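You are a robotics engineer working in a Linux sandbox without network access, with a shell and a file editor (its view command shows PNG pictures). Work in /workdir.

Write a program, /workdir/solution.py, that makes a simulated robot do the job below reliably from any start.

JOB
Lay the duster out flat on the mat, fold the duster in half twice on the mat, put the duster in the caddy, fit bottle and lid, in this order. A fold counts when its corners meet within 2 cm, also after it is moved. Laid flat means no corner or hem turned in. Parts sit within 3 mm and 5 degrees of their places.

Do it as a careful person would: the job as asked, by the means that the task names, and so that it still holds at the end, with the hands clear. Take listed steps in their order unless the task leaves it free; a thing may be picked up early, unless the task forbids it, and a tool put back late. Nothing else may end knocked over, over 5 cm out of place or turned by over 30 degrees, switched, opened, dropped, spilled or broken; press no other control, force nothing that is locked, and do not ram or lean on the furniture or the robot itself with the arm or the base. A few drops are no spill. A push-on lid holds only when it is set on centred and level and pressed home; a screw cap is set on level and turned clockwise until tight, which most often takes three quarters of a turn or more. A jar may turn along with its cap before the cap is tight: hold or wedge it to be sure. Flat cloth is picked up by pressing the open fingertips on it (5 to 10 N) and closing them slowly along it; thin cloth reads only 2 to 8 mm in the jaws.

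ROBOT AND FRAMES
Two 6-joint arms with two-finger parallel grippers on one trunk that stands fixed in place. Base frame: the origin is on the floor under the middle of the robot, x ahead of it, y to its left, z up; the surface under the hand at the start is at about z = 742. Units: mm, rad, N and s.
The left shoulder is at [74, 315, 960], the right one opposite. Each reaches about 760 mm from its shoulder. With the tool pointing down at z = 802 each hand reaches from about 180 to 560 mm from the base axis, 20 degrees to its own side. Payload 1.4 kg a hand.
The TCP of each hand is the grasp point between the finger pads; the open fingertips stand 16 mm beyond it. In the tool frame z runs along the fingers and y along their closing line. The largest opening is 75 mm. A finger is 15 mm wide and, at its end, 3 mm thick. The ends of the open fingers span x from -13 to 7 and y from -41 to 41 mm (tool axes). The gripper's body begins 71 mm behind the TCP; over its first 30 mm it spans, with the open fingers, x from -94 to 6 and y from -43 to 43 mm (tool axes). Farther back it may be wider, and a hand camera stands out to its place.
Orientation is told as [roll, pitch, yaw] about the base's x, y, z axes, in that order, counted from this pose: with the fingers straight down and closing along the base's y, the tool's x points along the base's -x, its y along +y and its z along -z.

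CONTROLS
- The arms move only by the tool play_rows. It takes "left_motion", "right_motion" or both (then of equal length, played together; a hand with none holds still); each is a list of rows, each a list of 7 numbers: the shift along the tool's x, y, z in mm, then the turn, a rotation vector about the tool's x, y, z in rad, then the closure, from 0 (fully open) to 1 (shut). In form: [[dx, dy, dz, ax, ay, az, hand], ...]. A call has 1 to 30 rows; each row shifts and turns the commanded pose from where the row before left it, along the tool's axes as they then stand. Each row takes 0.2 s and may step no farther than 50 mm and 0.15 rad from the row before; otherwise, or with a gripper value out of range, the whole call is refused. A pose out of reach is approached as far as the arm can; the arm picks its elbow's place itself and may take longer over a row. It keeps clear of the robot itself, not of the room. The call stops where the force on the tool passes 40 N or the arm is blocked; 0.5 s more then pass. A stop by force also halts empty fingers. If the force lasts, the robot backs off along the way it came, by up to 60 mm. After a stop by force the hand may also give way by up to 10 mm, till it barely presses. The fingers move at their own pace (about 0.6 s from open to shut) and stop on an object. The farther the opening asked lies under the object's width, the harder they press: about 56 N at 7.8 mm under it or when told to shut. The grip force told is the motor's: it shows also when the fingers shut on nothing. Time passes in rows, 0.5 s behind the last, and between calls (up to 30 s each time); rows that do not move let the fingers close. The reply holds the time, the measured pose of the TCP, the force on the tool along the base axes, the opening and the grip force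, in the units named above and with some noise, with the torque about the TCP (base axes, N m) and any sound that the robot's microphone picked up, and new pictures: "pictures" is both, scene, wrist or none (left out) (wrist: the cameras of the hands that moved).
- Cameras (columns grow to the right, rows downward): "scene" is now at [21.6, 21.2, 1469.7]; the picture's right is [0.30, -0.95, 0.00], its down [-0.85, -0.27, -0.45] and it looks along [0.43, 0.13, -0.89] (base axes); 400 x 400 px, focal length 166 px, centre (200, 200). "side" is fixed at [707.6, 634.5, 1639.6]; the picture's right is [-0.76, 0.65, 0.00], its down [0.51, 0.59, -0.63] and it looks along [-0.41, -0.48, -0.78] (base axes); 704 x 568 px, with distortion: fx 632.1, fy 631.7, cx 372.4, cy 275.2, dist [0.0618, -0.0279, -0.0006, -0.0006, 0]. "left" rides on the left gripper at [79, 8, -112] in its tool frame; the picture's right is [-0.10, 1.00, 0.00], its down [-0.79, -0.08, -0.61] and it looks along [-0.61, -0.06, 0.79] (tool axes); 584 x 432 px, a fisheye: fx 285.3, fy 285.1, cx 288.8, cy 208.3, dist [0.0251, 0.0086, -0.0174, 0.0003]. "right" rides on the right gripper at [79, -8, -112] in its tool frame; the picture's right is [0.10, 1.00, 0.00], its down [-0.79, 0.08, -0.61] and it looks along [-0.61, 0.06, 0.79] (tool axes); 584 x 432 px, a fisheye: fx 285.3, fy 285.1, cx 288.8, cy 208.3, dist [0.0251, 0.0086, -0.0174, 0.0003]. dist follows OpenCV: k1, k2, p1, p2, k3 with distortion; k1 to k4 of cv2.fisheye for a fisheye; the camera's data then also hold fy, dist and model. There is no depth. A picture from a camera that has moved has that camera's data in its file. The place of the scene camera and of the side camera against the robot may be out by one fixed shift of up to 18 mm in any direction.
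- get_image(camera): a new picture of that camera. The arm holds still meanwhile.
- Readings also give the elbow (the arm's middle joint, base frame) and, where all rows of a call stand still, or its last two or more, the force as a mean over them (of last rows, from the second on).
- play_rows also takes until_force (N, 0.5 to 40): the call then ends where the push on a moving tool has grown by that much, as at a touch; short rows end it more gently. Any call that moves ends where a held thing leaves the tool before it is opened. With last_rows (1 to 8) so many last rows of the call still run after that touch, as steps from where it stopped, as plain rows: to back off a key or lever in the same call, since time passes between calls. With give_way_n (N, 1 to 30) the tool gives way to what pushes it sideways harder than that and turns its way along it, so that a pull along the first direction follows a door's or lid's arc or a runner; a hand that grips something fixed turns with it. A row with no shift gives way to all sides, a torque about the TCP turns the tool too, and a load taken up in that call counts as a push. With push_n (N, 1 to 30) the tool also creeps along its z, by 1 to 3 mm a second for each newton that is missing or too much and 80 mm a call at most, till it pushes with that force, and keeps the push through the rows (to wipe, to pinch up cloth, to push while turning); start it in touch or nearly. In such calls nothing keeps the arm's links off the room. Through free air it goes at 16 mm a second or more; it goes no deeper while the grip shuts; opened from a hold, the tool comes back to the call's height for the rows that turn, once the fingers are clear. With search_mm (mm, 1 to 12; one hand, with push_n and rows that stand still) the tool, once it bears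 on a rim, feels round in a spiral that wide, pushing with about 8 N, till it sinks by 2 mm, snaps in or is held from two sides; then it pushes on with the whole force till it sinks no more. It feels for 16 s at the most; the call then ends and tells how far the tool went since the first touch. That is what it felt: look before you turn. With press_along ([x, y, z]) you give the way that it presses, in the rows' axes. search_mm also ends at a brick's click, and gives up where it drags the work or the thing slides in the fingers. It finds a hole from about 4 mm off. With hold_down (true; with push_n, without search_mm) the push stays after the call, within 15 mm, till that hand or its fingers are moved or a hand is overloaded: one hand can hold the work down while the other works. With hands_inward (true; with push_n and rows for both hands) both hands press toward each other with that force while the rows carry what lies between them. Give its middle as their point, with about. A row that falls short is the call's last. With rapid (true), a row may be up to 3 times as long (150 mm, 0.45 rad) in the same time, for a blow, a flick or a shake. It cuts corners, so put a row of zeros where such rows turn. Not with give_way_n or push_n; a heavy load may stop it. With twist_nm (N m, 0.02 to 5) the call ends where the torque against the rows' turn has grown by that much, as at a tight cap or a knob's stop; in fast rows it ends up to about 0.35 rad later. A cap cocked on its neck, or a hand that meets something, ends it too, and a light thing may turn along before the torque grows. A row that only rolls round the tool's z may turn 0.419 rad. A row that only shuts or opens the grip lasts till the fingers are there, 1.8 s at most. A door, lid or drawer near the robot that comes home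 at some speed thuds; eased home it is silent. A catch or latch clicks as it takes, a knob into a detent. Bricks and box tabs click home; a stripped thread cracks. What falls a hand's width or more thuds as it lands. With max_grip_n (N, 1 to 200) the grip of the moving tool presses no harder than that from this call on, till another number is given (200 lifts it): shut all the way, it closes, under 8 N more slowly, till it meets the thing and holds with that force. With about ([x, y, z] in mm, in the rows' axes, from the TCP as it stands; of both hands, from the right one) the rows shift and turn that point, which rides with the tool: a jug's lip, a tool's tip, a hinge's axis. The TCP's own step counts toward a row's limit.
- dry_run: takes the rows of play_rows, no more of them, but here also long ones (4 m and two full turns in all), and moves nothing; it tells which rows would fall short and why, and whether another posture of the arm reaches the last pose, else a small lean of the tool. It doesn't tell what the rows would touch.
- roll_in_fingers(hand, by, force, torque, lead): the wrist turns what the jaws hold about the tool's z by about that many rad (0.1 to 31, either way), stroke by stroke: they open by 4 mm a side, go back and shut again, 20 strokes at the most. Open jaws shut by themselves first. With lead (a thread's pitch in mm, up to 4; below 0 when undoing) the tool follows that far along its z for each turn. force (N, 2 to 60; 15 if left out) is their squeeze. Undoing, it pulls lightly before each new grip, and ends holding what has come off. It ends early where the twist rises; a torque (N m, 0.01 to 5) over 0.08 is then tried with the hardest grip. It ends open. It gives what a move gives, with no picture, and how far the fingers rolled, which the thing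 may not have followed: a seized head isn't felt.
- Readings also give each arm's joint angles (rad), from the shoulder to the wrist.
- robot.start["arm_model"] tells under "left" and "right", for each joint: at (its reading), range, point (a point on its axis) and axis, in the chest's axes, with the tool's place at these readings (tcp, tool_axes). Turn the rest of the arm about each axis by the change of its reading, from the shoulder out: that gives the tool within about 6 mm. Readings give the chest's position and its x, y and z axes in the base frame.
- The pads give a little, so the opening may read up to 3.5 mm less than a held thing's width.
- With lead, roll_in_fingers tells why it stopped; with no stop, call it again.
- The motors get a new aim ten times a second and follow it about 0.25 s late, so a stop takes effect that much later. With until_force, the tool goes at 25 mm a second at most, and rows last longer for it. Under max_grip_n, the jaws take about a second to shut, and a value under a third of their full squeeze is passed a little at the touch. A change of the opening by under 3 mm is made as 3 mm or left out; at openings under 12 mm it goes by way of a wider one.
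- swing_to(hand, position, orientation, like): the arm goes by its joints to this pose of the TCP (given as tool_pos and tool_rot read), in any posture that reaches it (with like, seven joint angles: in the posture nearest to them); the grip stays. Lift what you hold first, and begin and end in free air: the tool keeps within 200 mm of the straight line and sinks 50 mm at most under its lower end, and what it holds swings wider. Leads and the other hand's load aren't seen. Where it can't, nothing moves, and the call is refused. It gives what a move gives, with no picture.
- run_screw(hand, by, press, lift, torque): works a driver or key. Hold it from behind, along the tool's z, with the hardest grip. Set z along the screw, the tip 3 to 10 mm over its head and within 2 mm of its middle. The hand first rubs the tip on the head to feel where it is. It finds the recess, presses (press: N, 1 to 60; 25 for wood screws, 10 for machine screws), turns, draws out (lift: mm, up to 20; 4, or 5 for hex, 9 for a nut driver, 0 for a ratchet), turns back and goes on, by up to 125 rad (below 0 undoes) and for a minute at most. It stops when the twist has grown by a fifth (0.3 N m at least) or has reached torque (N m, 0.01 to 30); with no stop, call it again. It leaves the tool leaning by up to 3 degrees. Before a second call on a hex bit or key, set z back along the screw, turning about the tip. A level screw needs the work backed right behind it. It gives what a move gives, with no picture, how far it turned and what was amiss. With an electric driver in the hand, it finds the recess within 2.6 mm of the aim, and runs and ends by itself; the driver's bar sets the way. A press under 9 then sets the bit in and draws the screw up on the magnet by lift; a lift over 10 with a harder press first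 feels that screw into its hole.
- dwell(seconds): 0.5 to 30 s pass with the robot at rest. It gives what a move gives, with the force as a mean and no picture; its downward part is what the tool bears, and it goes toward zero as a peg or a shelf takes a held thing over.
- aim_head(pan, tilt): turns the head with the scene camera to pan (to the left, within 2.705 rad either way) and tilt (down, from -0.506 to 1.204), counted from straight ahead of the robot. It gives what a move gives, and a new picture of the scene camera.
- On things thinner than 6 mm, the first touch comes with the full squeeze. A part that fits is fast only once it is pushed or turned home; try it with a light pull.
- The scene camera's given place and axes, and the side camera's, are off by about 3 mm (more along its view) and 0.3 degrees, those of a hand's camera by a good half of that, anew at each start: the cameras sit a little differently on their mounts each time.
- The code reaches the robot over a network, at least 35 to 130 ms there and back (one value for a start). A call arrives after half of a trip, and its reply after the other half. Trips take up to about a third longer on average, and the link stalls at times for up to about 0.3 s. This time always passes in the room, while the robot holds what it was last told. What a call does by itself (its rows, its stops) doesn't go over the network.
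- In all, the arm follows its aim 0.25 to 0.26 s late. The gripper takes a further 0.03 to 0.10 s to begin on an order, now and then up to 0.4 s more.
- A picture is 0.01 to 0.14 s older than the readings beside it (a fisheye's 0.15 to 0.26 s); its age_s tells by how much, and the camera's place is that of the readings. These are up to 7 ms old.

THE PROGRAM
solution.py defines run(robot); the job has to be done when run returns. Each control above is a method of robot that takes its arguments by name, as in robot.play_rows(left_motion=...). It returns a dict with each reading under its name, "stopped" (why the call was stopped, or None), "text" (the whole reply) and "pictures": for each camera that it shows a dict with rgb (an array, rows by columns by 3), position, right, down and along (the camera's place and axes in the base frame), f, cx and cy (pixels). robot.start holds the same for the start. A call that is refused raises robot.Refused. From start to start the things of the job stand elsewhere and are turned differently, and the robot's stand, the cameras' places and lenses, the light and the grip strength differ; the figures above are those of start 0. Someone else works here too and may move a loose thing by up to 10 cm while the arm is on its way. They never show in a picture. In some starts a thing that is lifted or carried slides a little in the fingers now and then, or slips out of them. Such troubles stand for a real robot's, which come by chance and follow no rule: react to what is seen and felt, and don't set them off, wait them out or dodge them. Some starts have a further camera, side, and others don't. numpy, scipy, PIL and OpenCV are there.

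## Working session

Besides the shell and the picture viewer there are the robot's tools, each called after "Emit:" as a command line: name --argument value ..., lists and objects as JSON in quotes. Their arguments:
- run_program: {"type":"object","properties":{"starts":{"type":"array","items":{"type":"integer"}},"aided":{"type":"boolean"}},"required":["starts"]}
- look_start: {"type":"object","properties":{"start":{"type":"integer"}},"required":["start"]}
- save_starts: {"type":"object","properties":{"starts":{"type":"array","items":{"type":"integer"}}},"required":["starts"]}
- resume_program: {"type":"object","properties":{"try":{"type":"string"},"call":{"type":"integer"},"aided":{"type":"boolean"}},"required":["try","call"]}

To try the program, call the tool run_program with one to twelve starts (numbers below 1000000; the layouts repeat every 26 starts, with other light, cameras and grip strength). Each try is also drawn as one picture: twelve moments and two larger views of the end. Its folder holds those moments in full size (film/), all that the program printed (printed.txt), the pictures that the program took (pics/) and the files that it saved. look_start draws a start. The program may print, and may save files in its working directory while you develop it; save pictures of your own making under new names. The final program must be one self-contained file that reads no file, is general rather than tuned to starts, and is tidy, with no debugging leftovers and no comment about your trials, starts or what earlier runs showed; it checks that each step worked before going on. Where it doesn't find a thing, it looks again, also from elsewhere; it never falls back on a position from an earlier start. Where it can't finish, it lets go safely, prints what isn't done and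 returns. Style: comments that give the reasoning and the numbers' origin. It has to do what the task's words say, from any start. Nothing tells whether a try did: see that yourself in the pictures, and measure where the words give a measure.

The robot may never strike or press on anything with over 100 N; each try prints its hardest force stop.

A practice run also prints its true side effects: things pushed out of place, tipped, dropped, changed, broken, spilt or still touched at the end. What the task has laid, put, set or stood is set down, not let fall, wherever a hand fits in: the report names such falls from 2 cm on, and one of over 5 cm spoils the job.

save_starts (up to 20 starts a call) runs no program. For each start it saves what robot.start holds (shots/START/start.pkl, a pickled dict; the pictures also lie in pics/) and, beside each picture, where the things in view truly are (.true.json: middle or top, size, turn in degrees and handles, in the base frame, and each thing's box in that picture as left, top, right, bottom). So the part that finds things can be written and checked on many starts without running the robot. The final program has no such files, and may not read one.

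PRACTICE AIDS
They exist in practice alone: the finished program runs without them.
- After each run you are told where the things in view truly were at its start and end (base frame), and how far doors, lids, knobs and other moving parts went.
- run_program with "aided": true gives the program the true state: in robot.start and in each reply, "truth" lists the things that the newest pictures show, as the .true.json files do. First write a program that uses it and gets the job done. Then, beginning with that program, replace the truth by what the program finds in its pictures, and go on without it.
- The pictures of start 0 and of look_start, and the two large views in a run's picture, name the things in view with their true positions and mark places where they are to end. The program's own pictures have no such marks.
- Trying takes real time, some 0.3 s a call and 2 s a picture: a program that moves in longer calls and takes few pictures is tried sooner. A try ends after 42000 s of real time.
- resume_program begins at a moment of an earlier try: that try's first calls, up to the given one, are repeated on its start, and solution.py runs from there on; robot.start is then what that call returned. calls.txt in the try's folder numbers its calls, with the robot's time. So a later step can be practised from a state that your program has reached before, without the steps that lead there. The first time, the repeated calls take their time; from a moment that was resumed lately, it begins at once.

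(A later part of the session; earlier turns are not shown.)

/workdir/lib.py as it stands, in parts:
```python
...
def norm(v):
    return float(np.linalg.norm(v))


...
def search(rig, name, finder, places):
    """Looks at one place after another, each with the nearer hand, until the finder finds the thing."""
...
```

```bash
cd /workdir; cat src/dev.py; for s in 80 82 85; do echo == $s; grep -E "AT |FOLD|doubling|drape" runs/050_start$s/dev.txt | cut -c1-330; done
```

```text
# ---- development only ----
import pickle, os, time
DEV = dict(views=[], truth=None, t=0, calls=0, log=[], rig=None)
def say(*a):
    s = ' '.join(np.array2string(np.asarray(x), precision=1, suppress_small=True) if isinstance(x, np.ndarray) else ('%.2f' % x if isinstance(x, float) else str(x)) for x in a)
    with open('dev.txt', 'a') as f: f.write('[%d %.0fs] %s\n' % (DEV['calls'], DEV['t'], s))
class TimeUp(BaseException): pass
class Spy:
    def __init__(s, robot): s.r = robot; s.start = robot.start; s.Refused = robot.Refused; DEV['truth'] = robot.start.get('truth')
    def __getattr__(s, n):
        f = getattr(s.r, n)
        def g(**k):
            if DEV['t'] > DEV.get('limit', 1e9): raise TimeUp()
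            r = f(**k); DEV['calls'] += 1; DEV['t'] = r.get('t', DEV['t'])
            if r.get('truth'):
                old = {t['name'] + ('T' if 'top' in t else ''): t for t in DEV['truth'] or []}
                old.update({t['name'] + ('T' if 'top' in t else ''): t for t in r['truth']}); DEV['truth'] = list(old.values())
            if r.get('stopped'): say('STOPPED', r['stopped'], '|', r.get('text','')[:0])
            if 'sound' in r.get('text', '') or 'heard' in r.get('text', ''): say('SOUND', [l for l in r['text'].split('\n') if 'sound' in l or 'heard' in l])
            return r
        return g
def truth(name, top=False):
    for t in DEV['truth'] or []:
        if t['name'] == name and ('top' in t) == top: return t
def keep(view, label=''):
    d = {k: (np.packbits(v) if k == 'covered' else v) for k, v in view.__dict__.items() if k not in ('smooth', 'share', 'rgb')}
    os.makedirs('views', exist_ok=True); n = len(DEV['views']); DEV['views'].append(0)
    cv2.imwrite('views/%03d.png' % n, view.rgb[:, :, ::-1])
    pickle.dump((d, label, DEV['truth'], DEV['calls'], DEV['rig'] and DEV['rig'].mat and DEV['rig'].mat.__dict__), open('views/%03d.pkl' % n, 'wb'))
    du = truth('duster')
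    say('view', n, label, getattr(view, 'hand', ''), getattr(view, 'support', ''), *([view.surprise * [1, 1, 1, 57, 57, 57]] if hasattr(view, 'surprise') else []), *([np.array(du['own_corners']).astype(int).tolist(), du['lies_open']] if du else []))
    return view
_look = Rig.look
def _look2(self, hand, *a, **k):
    DEV['rig'] = self
    import sys
    v=_look(self, hand, *a, **k); v.hand=hand; v.width=self.arms[hand].width
    return keep(v, sys._getframe(1).f_code.co_name.replace('<listcomp>','look_at'))
Rig.look = _look2
def side_view(rig, label='side'):
    if 'side' in rig.robot.start['pictures'] or DEV.get('side'): return keep(View(rig.robot.get_image(camera='side')['pictures']['side']), label)
def _flat(o):
    if isinstance(o, Spy): return None
    if type(o).__name__ in globals() and hasattr(o, '__dict__'): return ('__obj__', type(o).__name__, _flat(o.__dict__))
    if isinstance(o, dict): return {k: _flat(v) for k, v in o.items()}
    if isinstance(o, (list, tuple)): return type(o)(_flat(v) for v in o)
    return o
def _unflat(o):
    if isinstance(o, tuple) and len(o) == 3 and isinstance(o[0], str) and o[0] == '__obj__':
        x = object.__new__(globals()[o[1]]); x.__dict__.update(_unflat(o[2])); return x
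    if isinstance(o, dict): return {k: _unflat(v) for k, v in o.items()}
    if isinstance(o, (list, tuple)): return type(o)(_unflat(v) for v in o)
    return o
def save_state(obj, name):
    pickle.dump((_flat(obj), DEV['truth']), open('state_%s.pkl' % name, 'wb')); say('STATE', name)
def load_state(path, robot):
    obj, DEV['truth'] = pickle.load(open(path, 'rb')); obj = _unflat(obj); getattr(obj, 'rig', obj).robot = robot; getattr(obj, 'rig', obj).chance = np.random.default_rng(0); return obj
try: DEV['var']=int(os.getcwd().split('start')[-1].split('_')[0])
except Exception: DEV['var']=0
def offset(rig):
    return at(rig.mat.centre-np.array(truth('mat',True)['top'][:2]),0)
def own(rig):
    return np.array(truth('duster')['own_corners'])+offset(rig)
def dev_pinch(rig,grips,shifts):
    for h,g in grips.items():
        c=g.spot or Spot(g.stance.tips,None); d=np.linalg.norm(own(rig)[:,:2]-c.tip[:2]-shifts[h][:2],axis=1) if truth('duster') else np.zeros(1)
        say('PINCH',h,type(c).__name__,c.tip,'q',float(getattr(c,'quality',0)),'angle',float(getattr(c,'angle',0)),'own',int(d.argmin()),float(d.min()),'bite',g.bite,'draw',g.draw,'cost',float(g.cost),'yaw',int(np.degrees(wrap(g.stance.yaw))),'pitch',g.stance.pitch,'shift',shifts[h],'err',rig.arms[h].tips()-g.stance.tips-shifts[h],'F',rig.arms[h].force)
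def dev_look(rig,hands,label):
    if not DEV.get('looks',1): return
    for h in hands:
        v=View(rig.robot.get_image(camera=h)['pictures'][h]); a=rig.arms[h]; a.calibration.correct(v,a.read,a.q,a.lag(),None); v.hand=h; v.width=a.width
        keep(v,label); say('  tips',h,a.tips(),'w',a.width)
    if label in ('hang','draped','carried','inside','tent','shaken','unshaken') and not side_view(rig,label+'_side'):
        keep(View(rig.robot.get_image(camera='scene')['pictures']['scene']),label+'_scene')
def gaps(rig):
    c=own(rig); return np.array([np.linalg.norm(c[i]-c[j]) for i,j in ((0,1),(1,2),(2,3),(3,0),(0,2),(1,3))])
def dev_fold(rig,duster,box,stray):
    if 'plan' in DEV and box.half.max()<110 and rig.mat.outside(box.centre)<0: dev_at(DEV['plan'],'after',[])
    say('FOLD size',2*box.half,'at',box.centre,'yaw',box.yaw,'stray',float(stray.min()),float(stray.max()),'spread',duster.spread,*(['gaps',gaps(rig),'top',truth('duster')['top_z'],'open',truth('duster')['lies_open']] if truth('duster') else []))
def dev_part(rig,hand,part):
    rig.look(hand,learn=False); dev_parts(rig)
def dev_parts(rig):
    if truth('caddy'):
        c=Square(truth('caddy',True)['top'],np.radians(truth('caddy',True)['yaw']+90),0)
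        say('  TRUE', *[x for n in ('polish bottle','caddy lid') for x in (n,c.local(truth(n)['centre']),truth(n)['foot_top_z'],truth(n)['yaw'],truth(n)['tilt'])],'caddy',truth('caddy')['centre'],truth('caddy')['yaw'])
def dev_round(rig,duster):
    n=DEV['round']=DEV.get('round',-1)+1
    du=truth('duster')
    say('ROUND',n,'spread',duster.spread,*(['true',du['lies_open'],'top',du['top_z'],'gaps',gaps(rig)] if du else []),'unseen',duster.unseen,[round(float(c.quality),2) for c in duster.corners[:4]])

def dev_at(p,label,hands,*more):
    rig=p.rig; dev_look(rig,hands,'near')
    if label in ('lifted','top','laid') and DEV.get('looks',1): side_view(rig,label+'_side')
    if not truth('duster'): return
    loc=lambda c: np.c_[(c[...,:2]-p.origin)@p.way,(c[...,:2]-p.origin)@p.across,c[...,2]-MAT_Z].round().astype(int).tolist()
    if label=='before': DEV['ids']=np.argsort(own(rig)[:,:2]@p.way); DEV['plan']=p
    ids=DEV['ids']; a,b=rig.arms[p.first],rig.arms[p.second]
    say('AT',label,'moving',ids[:2].tolist(),loc(own(rig)[ids[:2]]),'static',loc(own(rig)[ids[2:]]),'A',loc(a.tips()[None]),'B',loc(b.tips()[None]),'w',a.width,b.width,'F',(a.force.round().tolist(),b.force.round().tolist()) if label in('top','laid') else '',*[loc(m[None]) if isinstance(m,np.ndarray) and m.shape==(3,) else m for m in more])
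def dev_packet(rig,box,label,hands):
    dev_look(rig,hands,'near')
    if DEV.get('looks',1) and label!='carried': side_view(rig,label+'_side') or hands or dev_look(rig,['right'],'near')
    if truth('duster'):
        c=own(rig); tips=rig.arms['right'].tips()
        if label=='before': DEV['order']=np.argsort(c[:,2]); DEV['hand']=np.sign(cross2(box.axes[0],c.mean(0)[:2]-box.centre))
        u=box.axes[0] if label in ('before','held','after') else along(heading(tips-c.mean(0))+DEV['hand']*0.55)
        d=c[DEV['order']]-c[DEV['order'][0]]
        say('PK',label,'(short,inward,z)',np.c_[d[:,:2]@u,-DEV['hand']*d[:,:2]@left_of(u),d[:,2]].round().astype(int).tolist()[1:],'at',c.mean(0),'max',gaps(rig).max(),'head',heading(u),'tips',tips,'w',rig.arms['right'].width)

DEV['V']={}
def dev_pk(rig, label, hands, u):
    dev_look(rig, hands, 'near')
    if DEV.get('looks',1): side_view(rig, label + '_side')
    if not truth('duster'): return
    c = own(rig)
    if label == 'before': DEV['order'] = np.argsort(c[:, 2])
    d = c[DEV['order']] - c[DEV['order'][0]]
    say('PK', label, '(along,left,z)', np.c_[d[:, :2] @ u, d[:, :2] @ left_of(u), d[:, 2]].round().astype(int).tolist()[1:], 'at', at(rig.caddy.local(c.mean(0)), c[:, 2].mean()), 'max', gaps(rig).max(), 'open', truth('duster')['lies_open'], 'top', truth('duster')['top_z'], 'tips', rig.arms['right'].tips(), 'w', rig.arms['right'].width)
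== 80
[156 350s] drape [445.  50.] twist 1.51 way [-17.2 -98.5] run 240 width 245.61 cost 1.91
[158 353s] view 28 draped_side   [[439, -54, 769], [454, -50, 769], [512, 238, 799], [428, 232, 789]] 0.18
[168 375s] FOLD size [144.8 298.4] at [442.2  48. ] yaw 4.63 stray -4.15 11.78 spread 0.50 gaps [  6.8 297.2  12.5 291.1 303.3 285. ] top 765.00 open 0.51
[172 384s] doubling right cost 2.03 lean (0.75, 0.15, 0.55) origin [596.7 108.3] way [-99.7   7.9]
[173 387s] AT before moving [0, 1] [[-5, 5, 1], [2, 5, 4]] static [[287, 4, 1], [298, 1, 4]] A [[27, 137, 8]] B [[32, -44, 68]] w 2.00 56.10 F 
[179 394s] AT lifted moving [0, 1] [[-4, 4, 13], [4, 2, 13]] static [[287, 4, 1], [298, 1, 4]] A [[74, 70, 100]] B [[33, -40, 68]] w 2.00 56.10 F  [[0, 0, 16]]
[184 402s] AT astride moving [0, 1] [[-4, 10, 7], [4, 4, 11]] static [[287, 4, 1], [298, 1, 4]] A [[73, 70, 102]] B [[32, 29, 16]] w 2.00 56.10 F  err [-3.0, 0.0, -9.0] cost 1.42 level 0.07 askew 0.54 roll 0.19
[189 408s] AT slid moving [0, 1] [[-8, -1, 17], [1, -9, 18]] static [[270, -1, 1], [271, -7, 5]] A [[71, 68, 104]] B [[16, 22, 21]] w 2.00 13.40 F  [24.6 12.6]
[190 409s] AT shut moving [0, 1] [[-8, -3, 16], [-1, -9, 20]] static [[264, -3, 1], [265, -8, 5]] A [[71, 68, 104]] B [[13, 22, 24]] w 2.00 9.10 F 
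[196 417s] AT lifted moving [0, 1] [[-21, 19, 16], [-13, -2, 27]] static [[265, -3, 1], [265, -8, 5]] A [[70, 67, 106]] B [[39, -36, 56]] w 2.00 56.10 F  [[-6, -7, 33]]
[201 425s] AT astride moving [0, 1] [[-6, 23, 7], [-8, -5, 29]] static [[265, -3, 1], [265, -8, 5]] A [[70, 67, 107]] B [[31, 23, 25]] w 2.00 56.10 F  err [-7.0, 0.0, -11.0] cost 1.38 level 0.06 askew 0.52 roll 0.17
[206 430s] AT slid moving [0, 1] [[1, 11, 11], [14, -34, 35]] static [[263, -2, 1], [264, -7, 5]] A [[69, 65, 109]] B [[12, 15, 29]] w 2.00 12.50 F  [22.7 17.8]
[207 436s] AT shut moving [0, 1] [[9, 16, 15], [5, -31, 38]] static [[251, -7, 1], [253, -12, 5]] A [[68, 65, 110]] B [[11, 16, 29]] w 2.00 3.50 F 
[210 442s] AT top moving [0, 1] [[159, 21, 101], [164, 0, 149]] static [[251, -7, 1], [253, -12, 5]] A [[160, 127, 120]] B [[159, 30, 112]] w 2.00 3.50 F ([8.0, 3.0, -0.0], [8.0, -4.0, -0.0]) 0 [[298, 0, 0]]
[215 449s] AT laid moving [0, 1] [[264, 15, 11], [296, -3, 48]] static [[251, -8, 1], [253, -12, 6]] A [[273, 123, 21]] B [[271, 25, 19]] w 2.10 3.50 F ([-4.0, -1.0, 4.0], [-1.0, 3.0, 1.0])
[223 468s] AT after moving [0, 1] [[281, 7, 29], [320, -3, 2]] static [[251, -8, 1], [253, -12, 6]] A [[135, 111, 165]] B [[117, 31, 173]] w 0.00 0.00 F 
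[223 468s] FOLD size [174.  146.5] at [362.8  61.1] yaw -0.08 stray -6.49 4.56 spread 0.29 gaps [48.4 68.2  6.5 43.7 41.4 69. ] top 771.00 open 0.30
[397 851s] drape [445.  50.] twist 1.37 way [-17.2 -98.5] run 240 width 259.28 cost 1.73
[399 854s] view 76 draped_side   [[466, -81, 773], [464, 209, 778], [447, 212, 775], [455, -77, 768]] 0.10
[409 873s] FOLD size [146.2 295.2] at [435.7  53.3] yaw 4.58 stray -10.48 4.66 spread 0.49 gaps [289.    9.2 297.2  15.5 295.2 290.9] top 759.00 open 0.50
[413 881s] doubling right cost 1.83 lean (0.9, 0, 0.55) origin [591.6 106.5] way [-99.1  13.1]
[414 884s] AT before moving [3, 0] [[1, -1, 1], [3, 5, 15]] static [[292, 4, 1], [298, 11, 1]] A [[14, 135, 5]] B [[40, -32, 66]] w 2.10 55.70 F 
[420 891s] AT lifted moving [3, 0] [[1, 8, 7], [7, 5, 12]] static [[292, 4, 1], [298, 11, 1]] A [[75, 73, 98]] B [[35, -33, 68]] w 2.10 55.70 F  [[5, 5, 11]]
== 82
[190 433s] drape [430.  50.] twist 1.38 way [-17.3 -98.5] run 200 width 260.79 cost 1.60
[192 436s] view 35 draped_side   [[405, 157, 771], [414, -133, 770], [418, -137, 771], [413, 155, 770]] 0.07
[202 456s] FOLD size [145.6 296.1] at [426.5  56.2] yaw 4.54 stray -3.54 2.85 spread 0.49 gaps [297.1   2.2 292.3   3.6 294.9 294.5] top 757.00 open 0.50
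[206 464s] doubling right cost 2.09 lean (0.75, 0.15, 0.55) origin [584.8 102.8] way [-98.5  17. ]
[207 467s] AT before moving [1, 2] [[-1, 4, 2], [1, 3, 2]] static [[293, 3, 1], [296, 5, 1]] A [[17, 134, 4]] B [[38, -45, 65]] w 2.00 55.80 F 
[212 473s] AT lifted moving [1, 2] [[1, 9, 10], [1, 5, 14]] static [[293, 3, 1], [296, 5, 1]] A [[75, 73, 97]] B [[34, -42, 67]] w 2.00 55.80 F  [[4, 4, 17]]
[217 485s] AT astride moving [1, 2] [[1, 14, 5], [2, 6, 14]] static [[293, 3, 1], [296, 5, 1]] A [[76, 72, 97]] B [[35, 31, 24]] w 2.00 55.80 F  err [-1.0, 2.0, -3.0] cost 1.45 level 0.04 askew 0.54 roll 0.20
[222 492s] AT slid moving [1, 2] [[-9, 21, 10], [7, -3, 19]] static [[282, -4, 1], [285, -2, 1]] A [[76, 71, 99]] B [[23, 24, 17]] w 2.00 14.00 F  [20.9 17.4]
[223 498s] AT shut moving [1, 2] [[-10, 23, 10], [11, -10, 14]] static [[282, -4, 1], [285, -2, 1]] A [[77, 71, 99]] B [[21, 20, 17]] w 2.00 2.00 F 
[226 505s] AT top moving [1, 2] [[148, 6, 86], [157, -3, 129]] static [[240, -20, 1], [261, -8, 1]] A [[155, 126, 119]] B [[156, 23, 111]] w 2.30 2.00 F ([6.0, 4.0, -0.0], [7.0, -4.0, -0.0]) 1 [[260, -7, 2]]
[231 513s] AT laid moving [1, 2] [[211, -4, 10], [245, -7, 33]] static [[241, -21, 1], [261, -8, 1]] A [[237, 119, 19]] B [[233, 16, 19]] w 2.30 2.00 F ([2.0, 4.0, -3.0], [-4.0, 2.0, 3.0])
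[239 533s] AT after moving [1, 2] [[213, -3, 11], [267, 4, 9]] static [[243, -16, 1], [261, -8, 1]] A [[142, 121, 191]] B [[119, 17, 181]] w 0.00 0.00 F 
[239 533s] FOLD size [150.7 144.4] at [382.8  70.1] yaw -0.34 stray -8.52 8.00 spread 0.25 gaps [49.8 55.1 33.2 20.6 15.8 34. ] top 775.00 open 0.27
== 85
[235 522s] drape [430.  50.] twist 1.42 way [-17.6 -98.4] run 240 width 255.47 cost 1.54
[237 525s] view 43 draped_side   [[447, 222, 786], [437, 215, 795], [405, -75, 769], [406, -70, 771]] 0.14
[247 549s] FOLD size [147.5 298.9] at [426.5  54.9] yaw 4.55 stray -7.83 8.15 spread 0.50 gaps [ 29.5 297.6   5.7 296.4 291.8 301.9] top 765.00 open 0.51
[251 556s] doubling right cost 2.36 lean (0.75, 0, 0.55) origin [586.  103.2] way [-98.7  16.4]
[252 559s] AT before moving [3, 2] [[1, 3, 2], [5, 0, 2]] static [[297, 1, 3], [301, 30, 1]] A [[19, 136, 8]] B [[38, -40, 65]] w 2.20 56.30 F 
[257 566s] AT lifted moving [3, 2] [[3, 5, 10], [5, -1, 7]] static [[297, 1, 3], [301, 30, 1]] A [[75, 74, 97]] B [[34, -40, 67]] w 2.20 56.30 F  [[2, 2, 3]]
[261 576s] AT astride moving [3, 2] [[-7, 12, 13], [-4, 5, 6]] static [[282, -9, 3], [294, 25, 1]] A [[75, 72, 99]] B [[31, 30, 18]] w 2.20 56.30 F  err [1.0, 1.0, 1.0] cost 1.66 level -0.01 askew 0.55 roll 0.22
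[266 582s] AT slid moving [3, 2] [[3, -2, 12], [-3, 7, 1]] static [[282, -9, 3], [294, 25, 1]] A [[75, 71, 100]] B [[19, 24, 11]] w 2.20 13.90 F  [25.3 12.3]
[267 589s] AT shut moving [3, 2] [[12, -9, 18], [0, 7, 1]] static [[281, -11, 3], [294, 24, 1]] A [[75, 70, 101]] B [[19, 25, 11]] w 2.20 2.60 F 
[270 594s] AT top moving [3, 2] [[156, 7, 150], [153, -1, 127]] static [[281, -11, 3], [294, 24, 1]] A [[157, 129, 120]] B [[156, 27, 122]] w 2.20 2.60 F ([7.0, 3.0, -0.0], [7.0, -4.0, 0.0]) 2 [[280, -9, 2]]
[275 602s] AT laid moving [3, 2] [[272, 1, 43], [260, -9, 25]] static [[282, -11, 4], [294, 24, 1]] A [[257, 120, 17]] B [[258, 16, 20]] w 2.20 2.60 F ([2.0, 3.0, -4.0], [-1.0, -1.0, -3.0])
[283 622s] AT after moving [3, 2] [[300, -2, 8], [270, -10, 12]] static [[282, -11, 3], [294, 24, 1]] A [[159, 86, 205]] B [[293, -35, 156]] w 0.00 0.00 F 
[283 622s] FOLD size [146.2 156.3] at [359.9  71. ] yaw -0.13 stray -11.64 6.19 spread 0.26 gaps [36.8 42.5 31.4 21.5 14.5 27. ] top 774.00 open 0.27
```

```bash
cd /workdir; cat > f6.py <<'E'
import sys,re,glob,ast,numpy as np
for run in sys.argv[1:]:
  for d in sorted(glob.glob('runs/%s_start*'%run)):
    cur=None
    for l in open(d+'/dev.txt'):
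        m=re.search(r'AT (\w+) moving (\[.*?\]) (\[\[.*?\]\]) static (\[\[.*?\]\]) A (\[\[.*?\]\]) B (\[\[.*?\]\]) w (\S+) (\S+)(.*)',l)
        if 'doubling' in l: print('==',d[5:],l.split('doubling')[1].strip()[:50])
        if m:
            st=m.group(1); mv,sta,A,B=[np.array(ast.literal_eval(m.group(i))) for i in (3,4,5,6)]
            if st=='before': s0=sta
            f=lambda a:' '.join('%4d'%x for x in np.ravel(a))
            print('  %-7s mv %s |%s  d %3d | st %s |%s | B %s w %s %s'%(st,f(mv[0]),f(mv[1]),np.linalg.norm(mv[0]-mv[1]),f((sta if st in('before','after') else sta-s0)[0][:2]),f((sta if st in('before','after') else sta-s0)[1][:2]),f(B),m.group(8), (re.findall(r'\[\[.*\]\]',m.group(9)) or [''])[-1] if st=='lifted' else ''))
E
python3 f6.py 050
```

```text
== 050_start74 right cost 2.18 lean (0.9, 0, 0.55) origin [616.7 
  before  mv   -3   16    2 |  15    3    1  d  22 | st  294    3 | 307    1 | B   38  -35   69 w 56.40 
  lifted  mv   -2   15    5 |  16   11    4  d  18 | st    0    0 |   0    0 | B   33  -36   69 w 56.40 [[6, 6, 15]]
  astride mv   -2   14    4 |  15   12    3  d  17 | st    0    0 |   0    0 | B   35   34   26 w 56.40 
  slid    mv   -1   11    8 |   6    8    7  d   7 | st   -1    1 | -13   -8 | B   27   28   17 w 13.90 
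  shut    mv    4   12    6 |  20    3    2  d  18 | st   -3    0 | -23  -15 | B   27   28   16 w 2.40 
  top     mv  160   -5  119 | 158   -1  127  d   9 | st   -5    0 | -27  -15 | B  160   28  117 w 2.40 
  laid    mv  254  -15   23 | 261  -11   27  d   9 | st   -5    0 | -26  -14 | B  254   20   19 w 2.40 
  after   mv  263  -16    9 | 276  -12   11  d  13 | st  289    3 | 285   -7 | B  187   39  199 w 0.00 
== 050_start75 right cost 2.48 lean (0.9, 0, 0.55) origin [585.3 
  before  mv   -2    2    1 |  14    3    5  d  16 | st  292    5 | 303    6 | B   32  -30   69 w 56.60 
  lifted  mv    0    2   13 |  15    8   12  d  16 | st    0    0 |  -1   -1 | B   29  -33   69 w 56.60 [[2, 2, 15]]
  astride mv    0    3   12 |  16    8   11  d  16 | st    0    0 |  -1   -1 | B   37   28   14 w 56.60 
  slid    mv    7   13    1 |  21   19    2  d  15 | st    0    0 |  -2   -2 | B   28   23   10 w 14.10 
  shut    mv   16    7    0 |  25   21    2  d  16 | st    0    0 |  -2   -2 | B   29   22   10 w 2.40 
  top     mv  153    3  109 | 153   18  102  d  16 | st   -2    0 |  -5   -3 | B  154   24  109 w 2.40 
  laid    mv  264    6   20 | 261   22   13  d  17 | st    1   -1 |   4   -1 | B  263   27   18 w 2.40 
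  after   mv  280    6   12 | 289   21   20  d  19 | st  293    4 | 308    9 | B  146   44  167 w 0.00 
== 050_start77 right cost 3.19 lean (0.75, 0.15, 0.4) origin [587
  before  mv    1    1    1 |   8    4    5  d   8 | st  297    4 | 305    9 | B   39  -33   66 w 56.20 
  lifted  mv    0    3    6 |  10    1    9  d  10 | st    0    0 |   0   -1 | B   36  -34   66 w 56.20 [[2, 2, 11]]
  astride mv    1    6    4 |  12    0    8  d  13 | st    0    0 |   0   -1 | B   35   29   14 w 56.20 
  slid    mv    3   -5    9 |   4   -6   15  d   6 | st   -6   -3 | -10   -6 | B   20   25   10 w 14.40 
  shut    mv    4   -2   16 |  23  -14   13  d  22 | st  -14   -6 | -18  -10 | B   20   25   10 w 2.50 
  top     mv  153   -8  132 | 165   -7  138  d  13 | st  -14   -6 | -18  -10 | B  160   24  115 w 2.50 
  laid    mv  260   -6   36 | 274   -2   39  d  14 | st  -14   -6 | -18  -10 | B  257   25   18 w 2.50 
  after   mv  286   -7    9 | 303    6    7  d  21 | st  284   -3 | 287   -2 | B  154   11  190 w 0.00 
== 050_start78 right cost 2.52 lean (0.9, 0, 0.55) origin [600.7 
  before  mv    2   17   10 |  17    3    9  d  20 | st  293    0 | 306    4 | B   40  -42   67 w 55.60 
  lifted  mv    9   10   21 |  19    4    7  d  18 | st    0    0 |   0    0 | B   35  -41   68 w 55.60 [[10, 10, 24]]
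  astride mv    9    9   21 |  19    4    8  d  17 | st    0    0 |   0    0 | B   40   38   33 w 55.60 
  slid    mv   12    5   22 |  20    4    6  d  17 | st    0    0 |   0    0 | B   23   30   26 w 14.00 
  shut    mv   15    5   20 |  18   10    3  d  17 | st   -6   -2 |  -5   -2 | B   23   30   26 w 2.10 
  top     mv  160    0  131 | 153   -2  102  d  29 | st   -9   -3 |  -8   -3 | B  158   25  121 w 1.80 
  laid    mv  279    4   27 | 257   10   24  d  23 | st   -8   -2 |  -8   -3 | B  273   29   18 w 2.10 
  after   mv  299    6    1 | 262    0    9  d  38 | st  285   -2 | 298    1 | B  130   14  196 w 0.00 
== 050_start78 right cost 2.49 lean (0.9, 0, 0.55) origin [589.7 
  before  mv    1    2    1 |  11   -1    2  d  10 | st  295    5 | 308   19 | B   40  -41   68 w 55.60 
  lifted  mv    4   -1   15 |  12   -1   10  d   9 | st   -1    0 |  -1    0 | B   39  -40   68 w 55.60 [[2, 2, 14]]
  astride mv    4   -1   16 |  12   -1   11  d   9 | st   -1    0 |  -1    0 | B   30   30   23 w 55.60 
  slid    mv    5   -2   16 |  12    2    8  d  11 | st   -1    0 |  -1    0 | B   21   20   16 w 12.90 
  shut    mv   13   -7   15 |  14    2    7  d  12 | st  -11   -4 |  -8   -5 | B   20   21   16 w 2.10 
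  top     mv  160   -2  137 | 160    0  124  d  13 | st  -11   -4 |  -8   -5 | B  159   20  120 w 2.10 
  laid    mv  272    5   35 | 264    7   24  d  13 | st  -11   -1 |  -8   -5 | B  259   25   21 w 2.10 
  after   mv  295   13   20 | 278    6   12  d  20 | st  289    6 | 300   14 | B  119   40  148 w 0.00 
== 050_start79 right cost 2.38 lean (0.75, 0.15, 0.55) origin [60
  before  mv   -3    4    1 |   7    2    8  d  12 | st  293    3 | 301    4 | B   36  -36   71 w 56.20 
  lifted  mv   -1   10   10 |  12    2   18  d  17 | st    0    0 |   0    0 | B   33  -37   71 w 56.20 [[4, 4, 18]]
  astride mv   -2   17    7 |  11   10   15  d  16 | st    0    0 |   0    0 | B   36   34   22 w 56.20 
  slid    mv   -1   22    1 |   6   18    5  d   9 | st    0    0 |   0    0 | B   25   26   14 w 14.30 
  shut    mv   -6   19    5 |   2   14    8  d   9 | st   -2   -2 |  -4   -3 | B   25   25   12 w 0.00 
  lifted  mv   -3   19    8 |   7   11   12  d  13 | st   -2   -2 |  -4   -3 | B   32  -36   69 w 55.90 [[7, 7, 17]]
  astride mv   -4   19    8 |   7   11   12  d  14 | st   -2   -2 |  -4   -3 | B   35   35   28 w 55.90 
  slid    mv    1   44    6 |   2   17    9  d  27 | st  -14   -6 | -23  -11 | B   26   27   19 w 14.30 
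  shut    mv    1   35    5 |   6   17    9  d  19 | st  -23  -10 | -33  -15 | B   25   30   18 w 3.60 
  top     mv  140   12  101 | 147    6  118  d  19 | st  -23  -10 | -33  -15 | B  157   31  117 w 3.40 
  laid    mv  220   -4   15 | 236   -9   26  d  20 | st  -23  -10 | -33  -15 | B  241   18   20 w 3.40 
  after   mv  279   -8   16 | 290   -1    1  d  19 | st  267   -7 | 265  -12 | B  219   23  191 w 0.00 
== 050_start80 right cost 2.03 lean (0.75, 0.15, 0.55) origin [59
  before  mv   -5    5    1 |   2    5    4  d   7 | st  287    4 | 298    1 | B   32  -44   68 w 56.10 
  lifted  mv   -4    4   13 |   4    2   13  d   8 | st    0    0 |   0    0 | B   33  -40   68 w 56.10 [[0, 0, 16]]
  astride mv   -4   10    7 |   4    4   11  d  10 | st    0    0 |   0    0 | B   32   29   16 w 56.10 
  slid    mv   -8   -1   17 |   1   -9   18  d  12 | st  -17   -5 | -27   -8 | B   16   22   21 w 13.40 
  shut    mv   -8   -3   16 |  -1   -9   20  d  10 | st  -23   -7 | -33   -9 | B   13   22   24 w 9.10 
  lifted  mv  -21   19   16 | -13   -2   27  d  25 | st  -22   -7 | -33   -9 | B   39  -36   56 w 56.10 [[-6, -7, 33]]
  astride mv   -6   23    7 |  -8   -5   29  d  35 | st  -22   -7 | -33   -9 | B   31   23   25 w 56.10 
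  slid    mv    1   11   11 |  14  -34   35  d  52 | st  -24   -6 | -34   -8 | B   12   15   29 w 12.50 
  shut    mv    9   16   15 |   5  -31   38  d  52 | st  -36  -11 | -45  -13 | B   11   16   29 w 3.50 
  top     mv  159   21  101 | 164    0  149  d  52 | st  -36  -11 | -45  -13 | B  159   30  112 w 3.50 
  laid    mv  264   15   11 | 296   -3   48  d  52 | st  -36  -12 | -45  -13 | B  271   25   19 w 3.50 
  after   mv  281    7   29 | 320   -3    2  d  48 | st  251   -8 | 253  -12 | B  117   31  173 w 0.00 
== 050_start80 right cost 1.83 lean (0.9, 0, 0.55) origin [591.6 
  before  mv    1   -1    1 |   3    5   15  d  15 | st  292    4 | 298   11 | B   40  -32   66 w 55.70 
  lifted  mv    1    8    7 |   7    5   12  d   8 | st    0    0 |   0    0 | B   35  -33   68 w 55.70 [[5, 5, 11]]
== 050_start82 right cost 2.09 lean (0.75, 0.15, 0.55) origin [58
  before  mv   -1    4    2 |   1    3    2  d   2 | st  293    3 | 296    5 | B   38  -45   65 w 55.80 
  lifted  mv    1    9   10 |   1    5   14  d   5 | st    0    0 |   0    0 | B   34  -42   67 w 55.80 [[4, 4, 17]]
  astride mv    1   14    5 |   2    6   14  d  12 | st    0    0 |   0    0 | B   35   31   24 w 55.80 
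  slid    mv   -9   21   10 |   7   -3   19  d  30 | st  -11   -7 | -11   -7 | B   23   24   17 w 14.00 
  shut    mv  -10   23   10 |  11  -10   14  d  39 | st  -11   -7 | -11   -7 | B   21   20   17 w 2.00 
  top     mv  148    6   86 | 157   -3  129  d  44 | st  -53  -23 | -35  -13 | B  156   23  111 w 2.00 
  laid    mv  211   -4   10 | 245   -7   33  d  41 | st  -52  -24 | -35  -13 | B  233   16   19 w 2.00 
  after   mv  213   -3   11 | 267    4    9  d  54 | st  243  -16 | 261   -8 | B  119   17  181 w 0.00 
== 050_start84 right cost 1.88 lean (0.9, 0, 0.55) origin [596.4 
  before  mv   -1    3    1 |   0    5    3  d   3 | st  292   11 | 295    5 | B   37  -32   68 w 55.70 
  lifted  mv    0   11    6 |   3    5   14  d  10 | st    0    0 |   0    0 | B   34  -35   68 w 55.70 [[4, 4, 17]]
  astride mv   -1   14    5 |   1    6   14  d  12 | st   -1   -1 |  -1    0 | B   31   32   27 w 55.70 
  slid    mv    2   24    8 |   6    1   21  d  26 | st   -6   -2 |  -6   -2 | B   23   25   17 w 14.20 
  shut    mv    3   20   11 |  11   -2   15  d  23 | st  -15   -6 | -16   -7 | B   23   24   17 w 2.90 
  top     mv  143    5  112 | 152    2  133  d  23 | st  -28   -9 | -28   -9 | B  154   23  114 w 2.60 
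  laid    mv  231    7   27 | 248    0   33  d  19 | st  -30  -10 | -28   -9 | B  240   18   18 w 2.60 
  after   mv  242    1   23 | 270    6   12  d  30 | st  264    0 | 267   -4 | B  225   48  222 w 0.00 
== 050_start85 right cost 2.36 lean (0.75, 0, 0.55) origin [586. 
  before  mv    1    3    2 |   5    0    2  d   5 | st  297    1 | 301   30 | B   38  -40   65 w 56.30 
  lifted  mv    3    5   10 |   5   -1    7  d   7 | st    0    0 |   0    0 | B   34  -40   67 w 56.30 [[2, 2, 3]]
  astride mv   -7   12   13 |  -4    5    6  d  10 | st  -15  -10 |  -7   -5 | B   31   30   18 w 56.30 
  slid    mv    3   -2   12 |  -3    7    1  d  15 | st  -15  -10 |  -7   -5 | B   19   24   11 w 13.90 
  shut    mv   12   -9   18 |   0    7    1  d  26 | st  -16  -12 |  -7   -6 | B   19   25   11 w 2.60 
  top     mv  156    7  150 | 153   -1  127  d  24 | st  -16  -12 |  -7   -6 | B  156   27  122 w 2.60 
  laid    mv  272    1   43 | 260   -9   25  d  23 | st  -15  -12 |  -7   -6 | B  258   16   20 w 2.60 
  after   mv  300   -2    8 | 270  -10   12  d  31 | st  282  -11 | 294   24 | B  293  -35  156 w 0.00 
```

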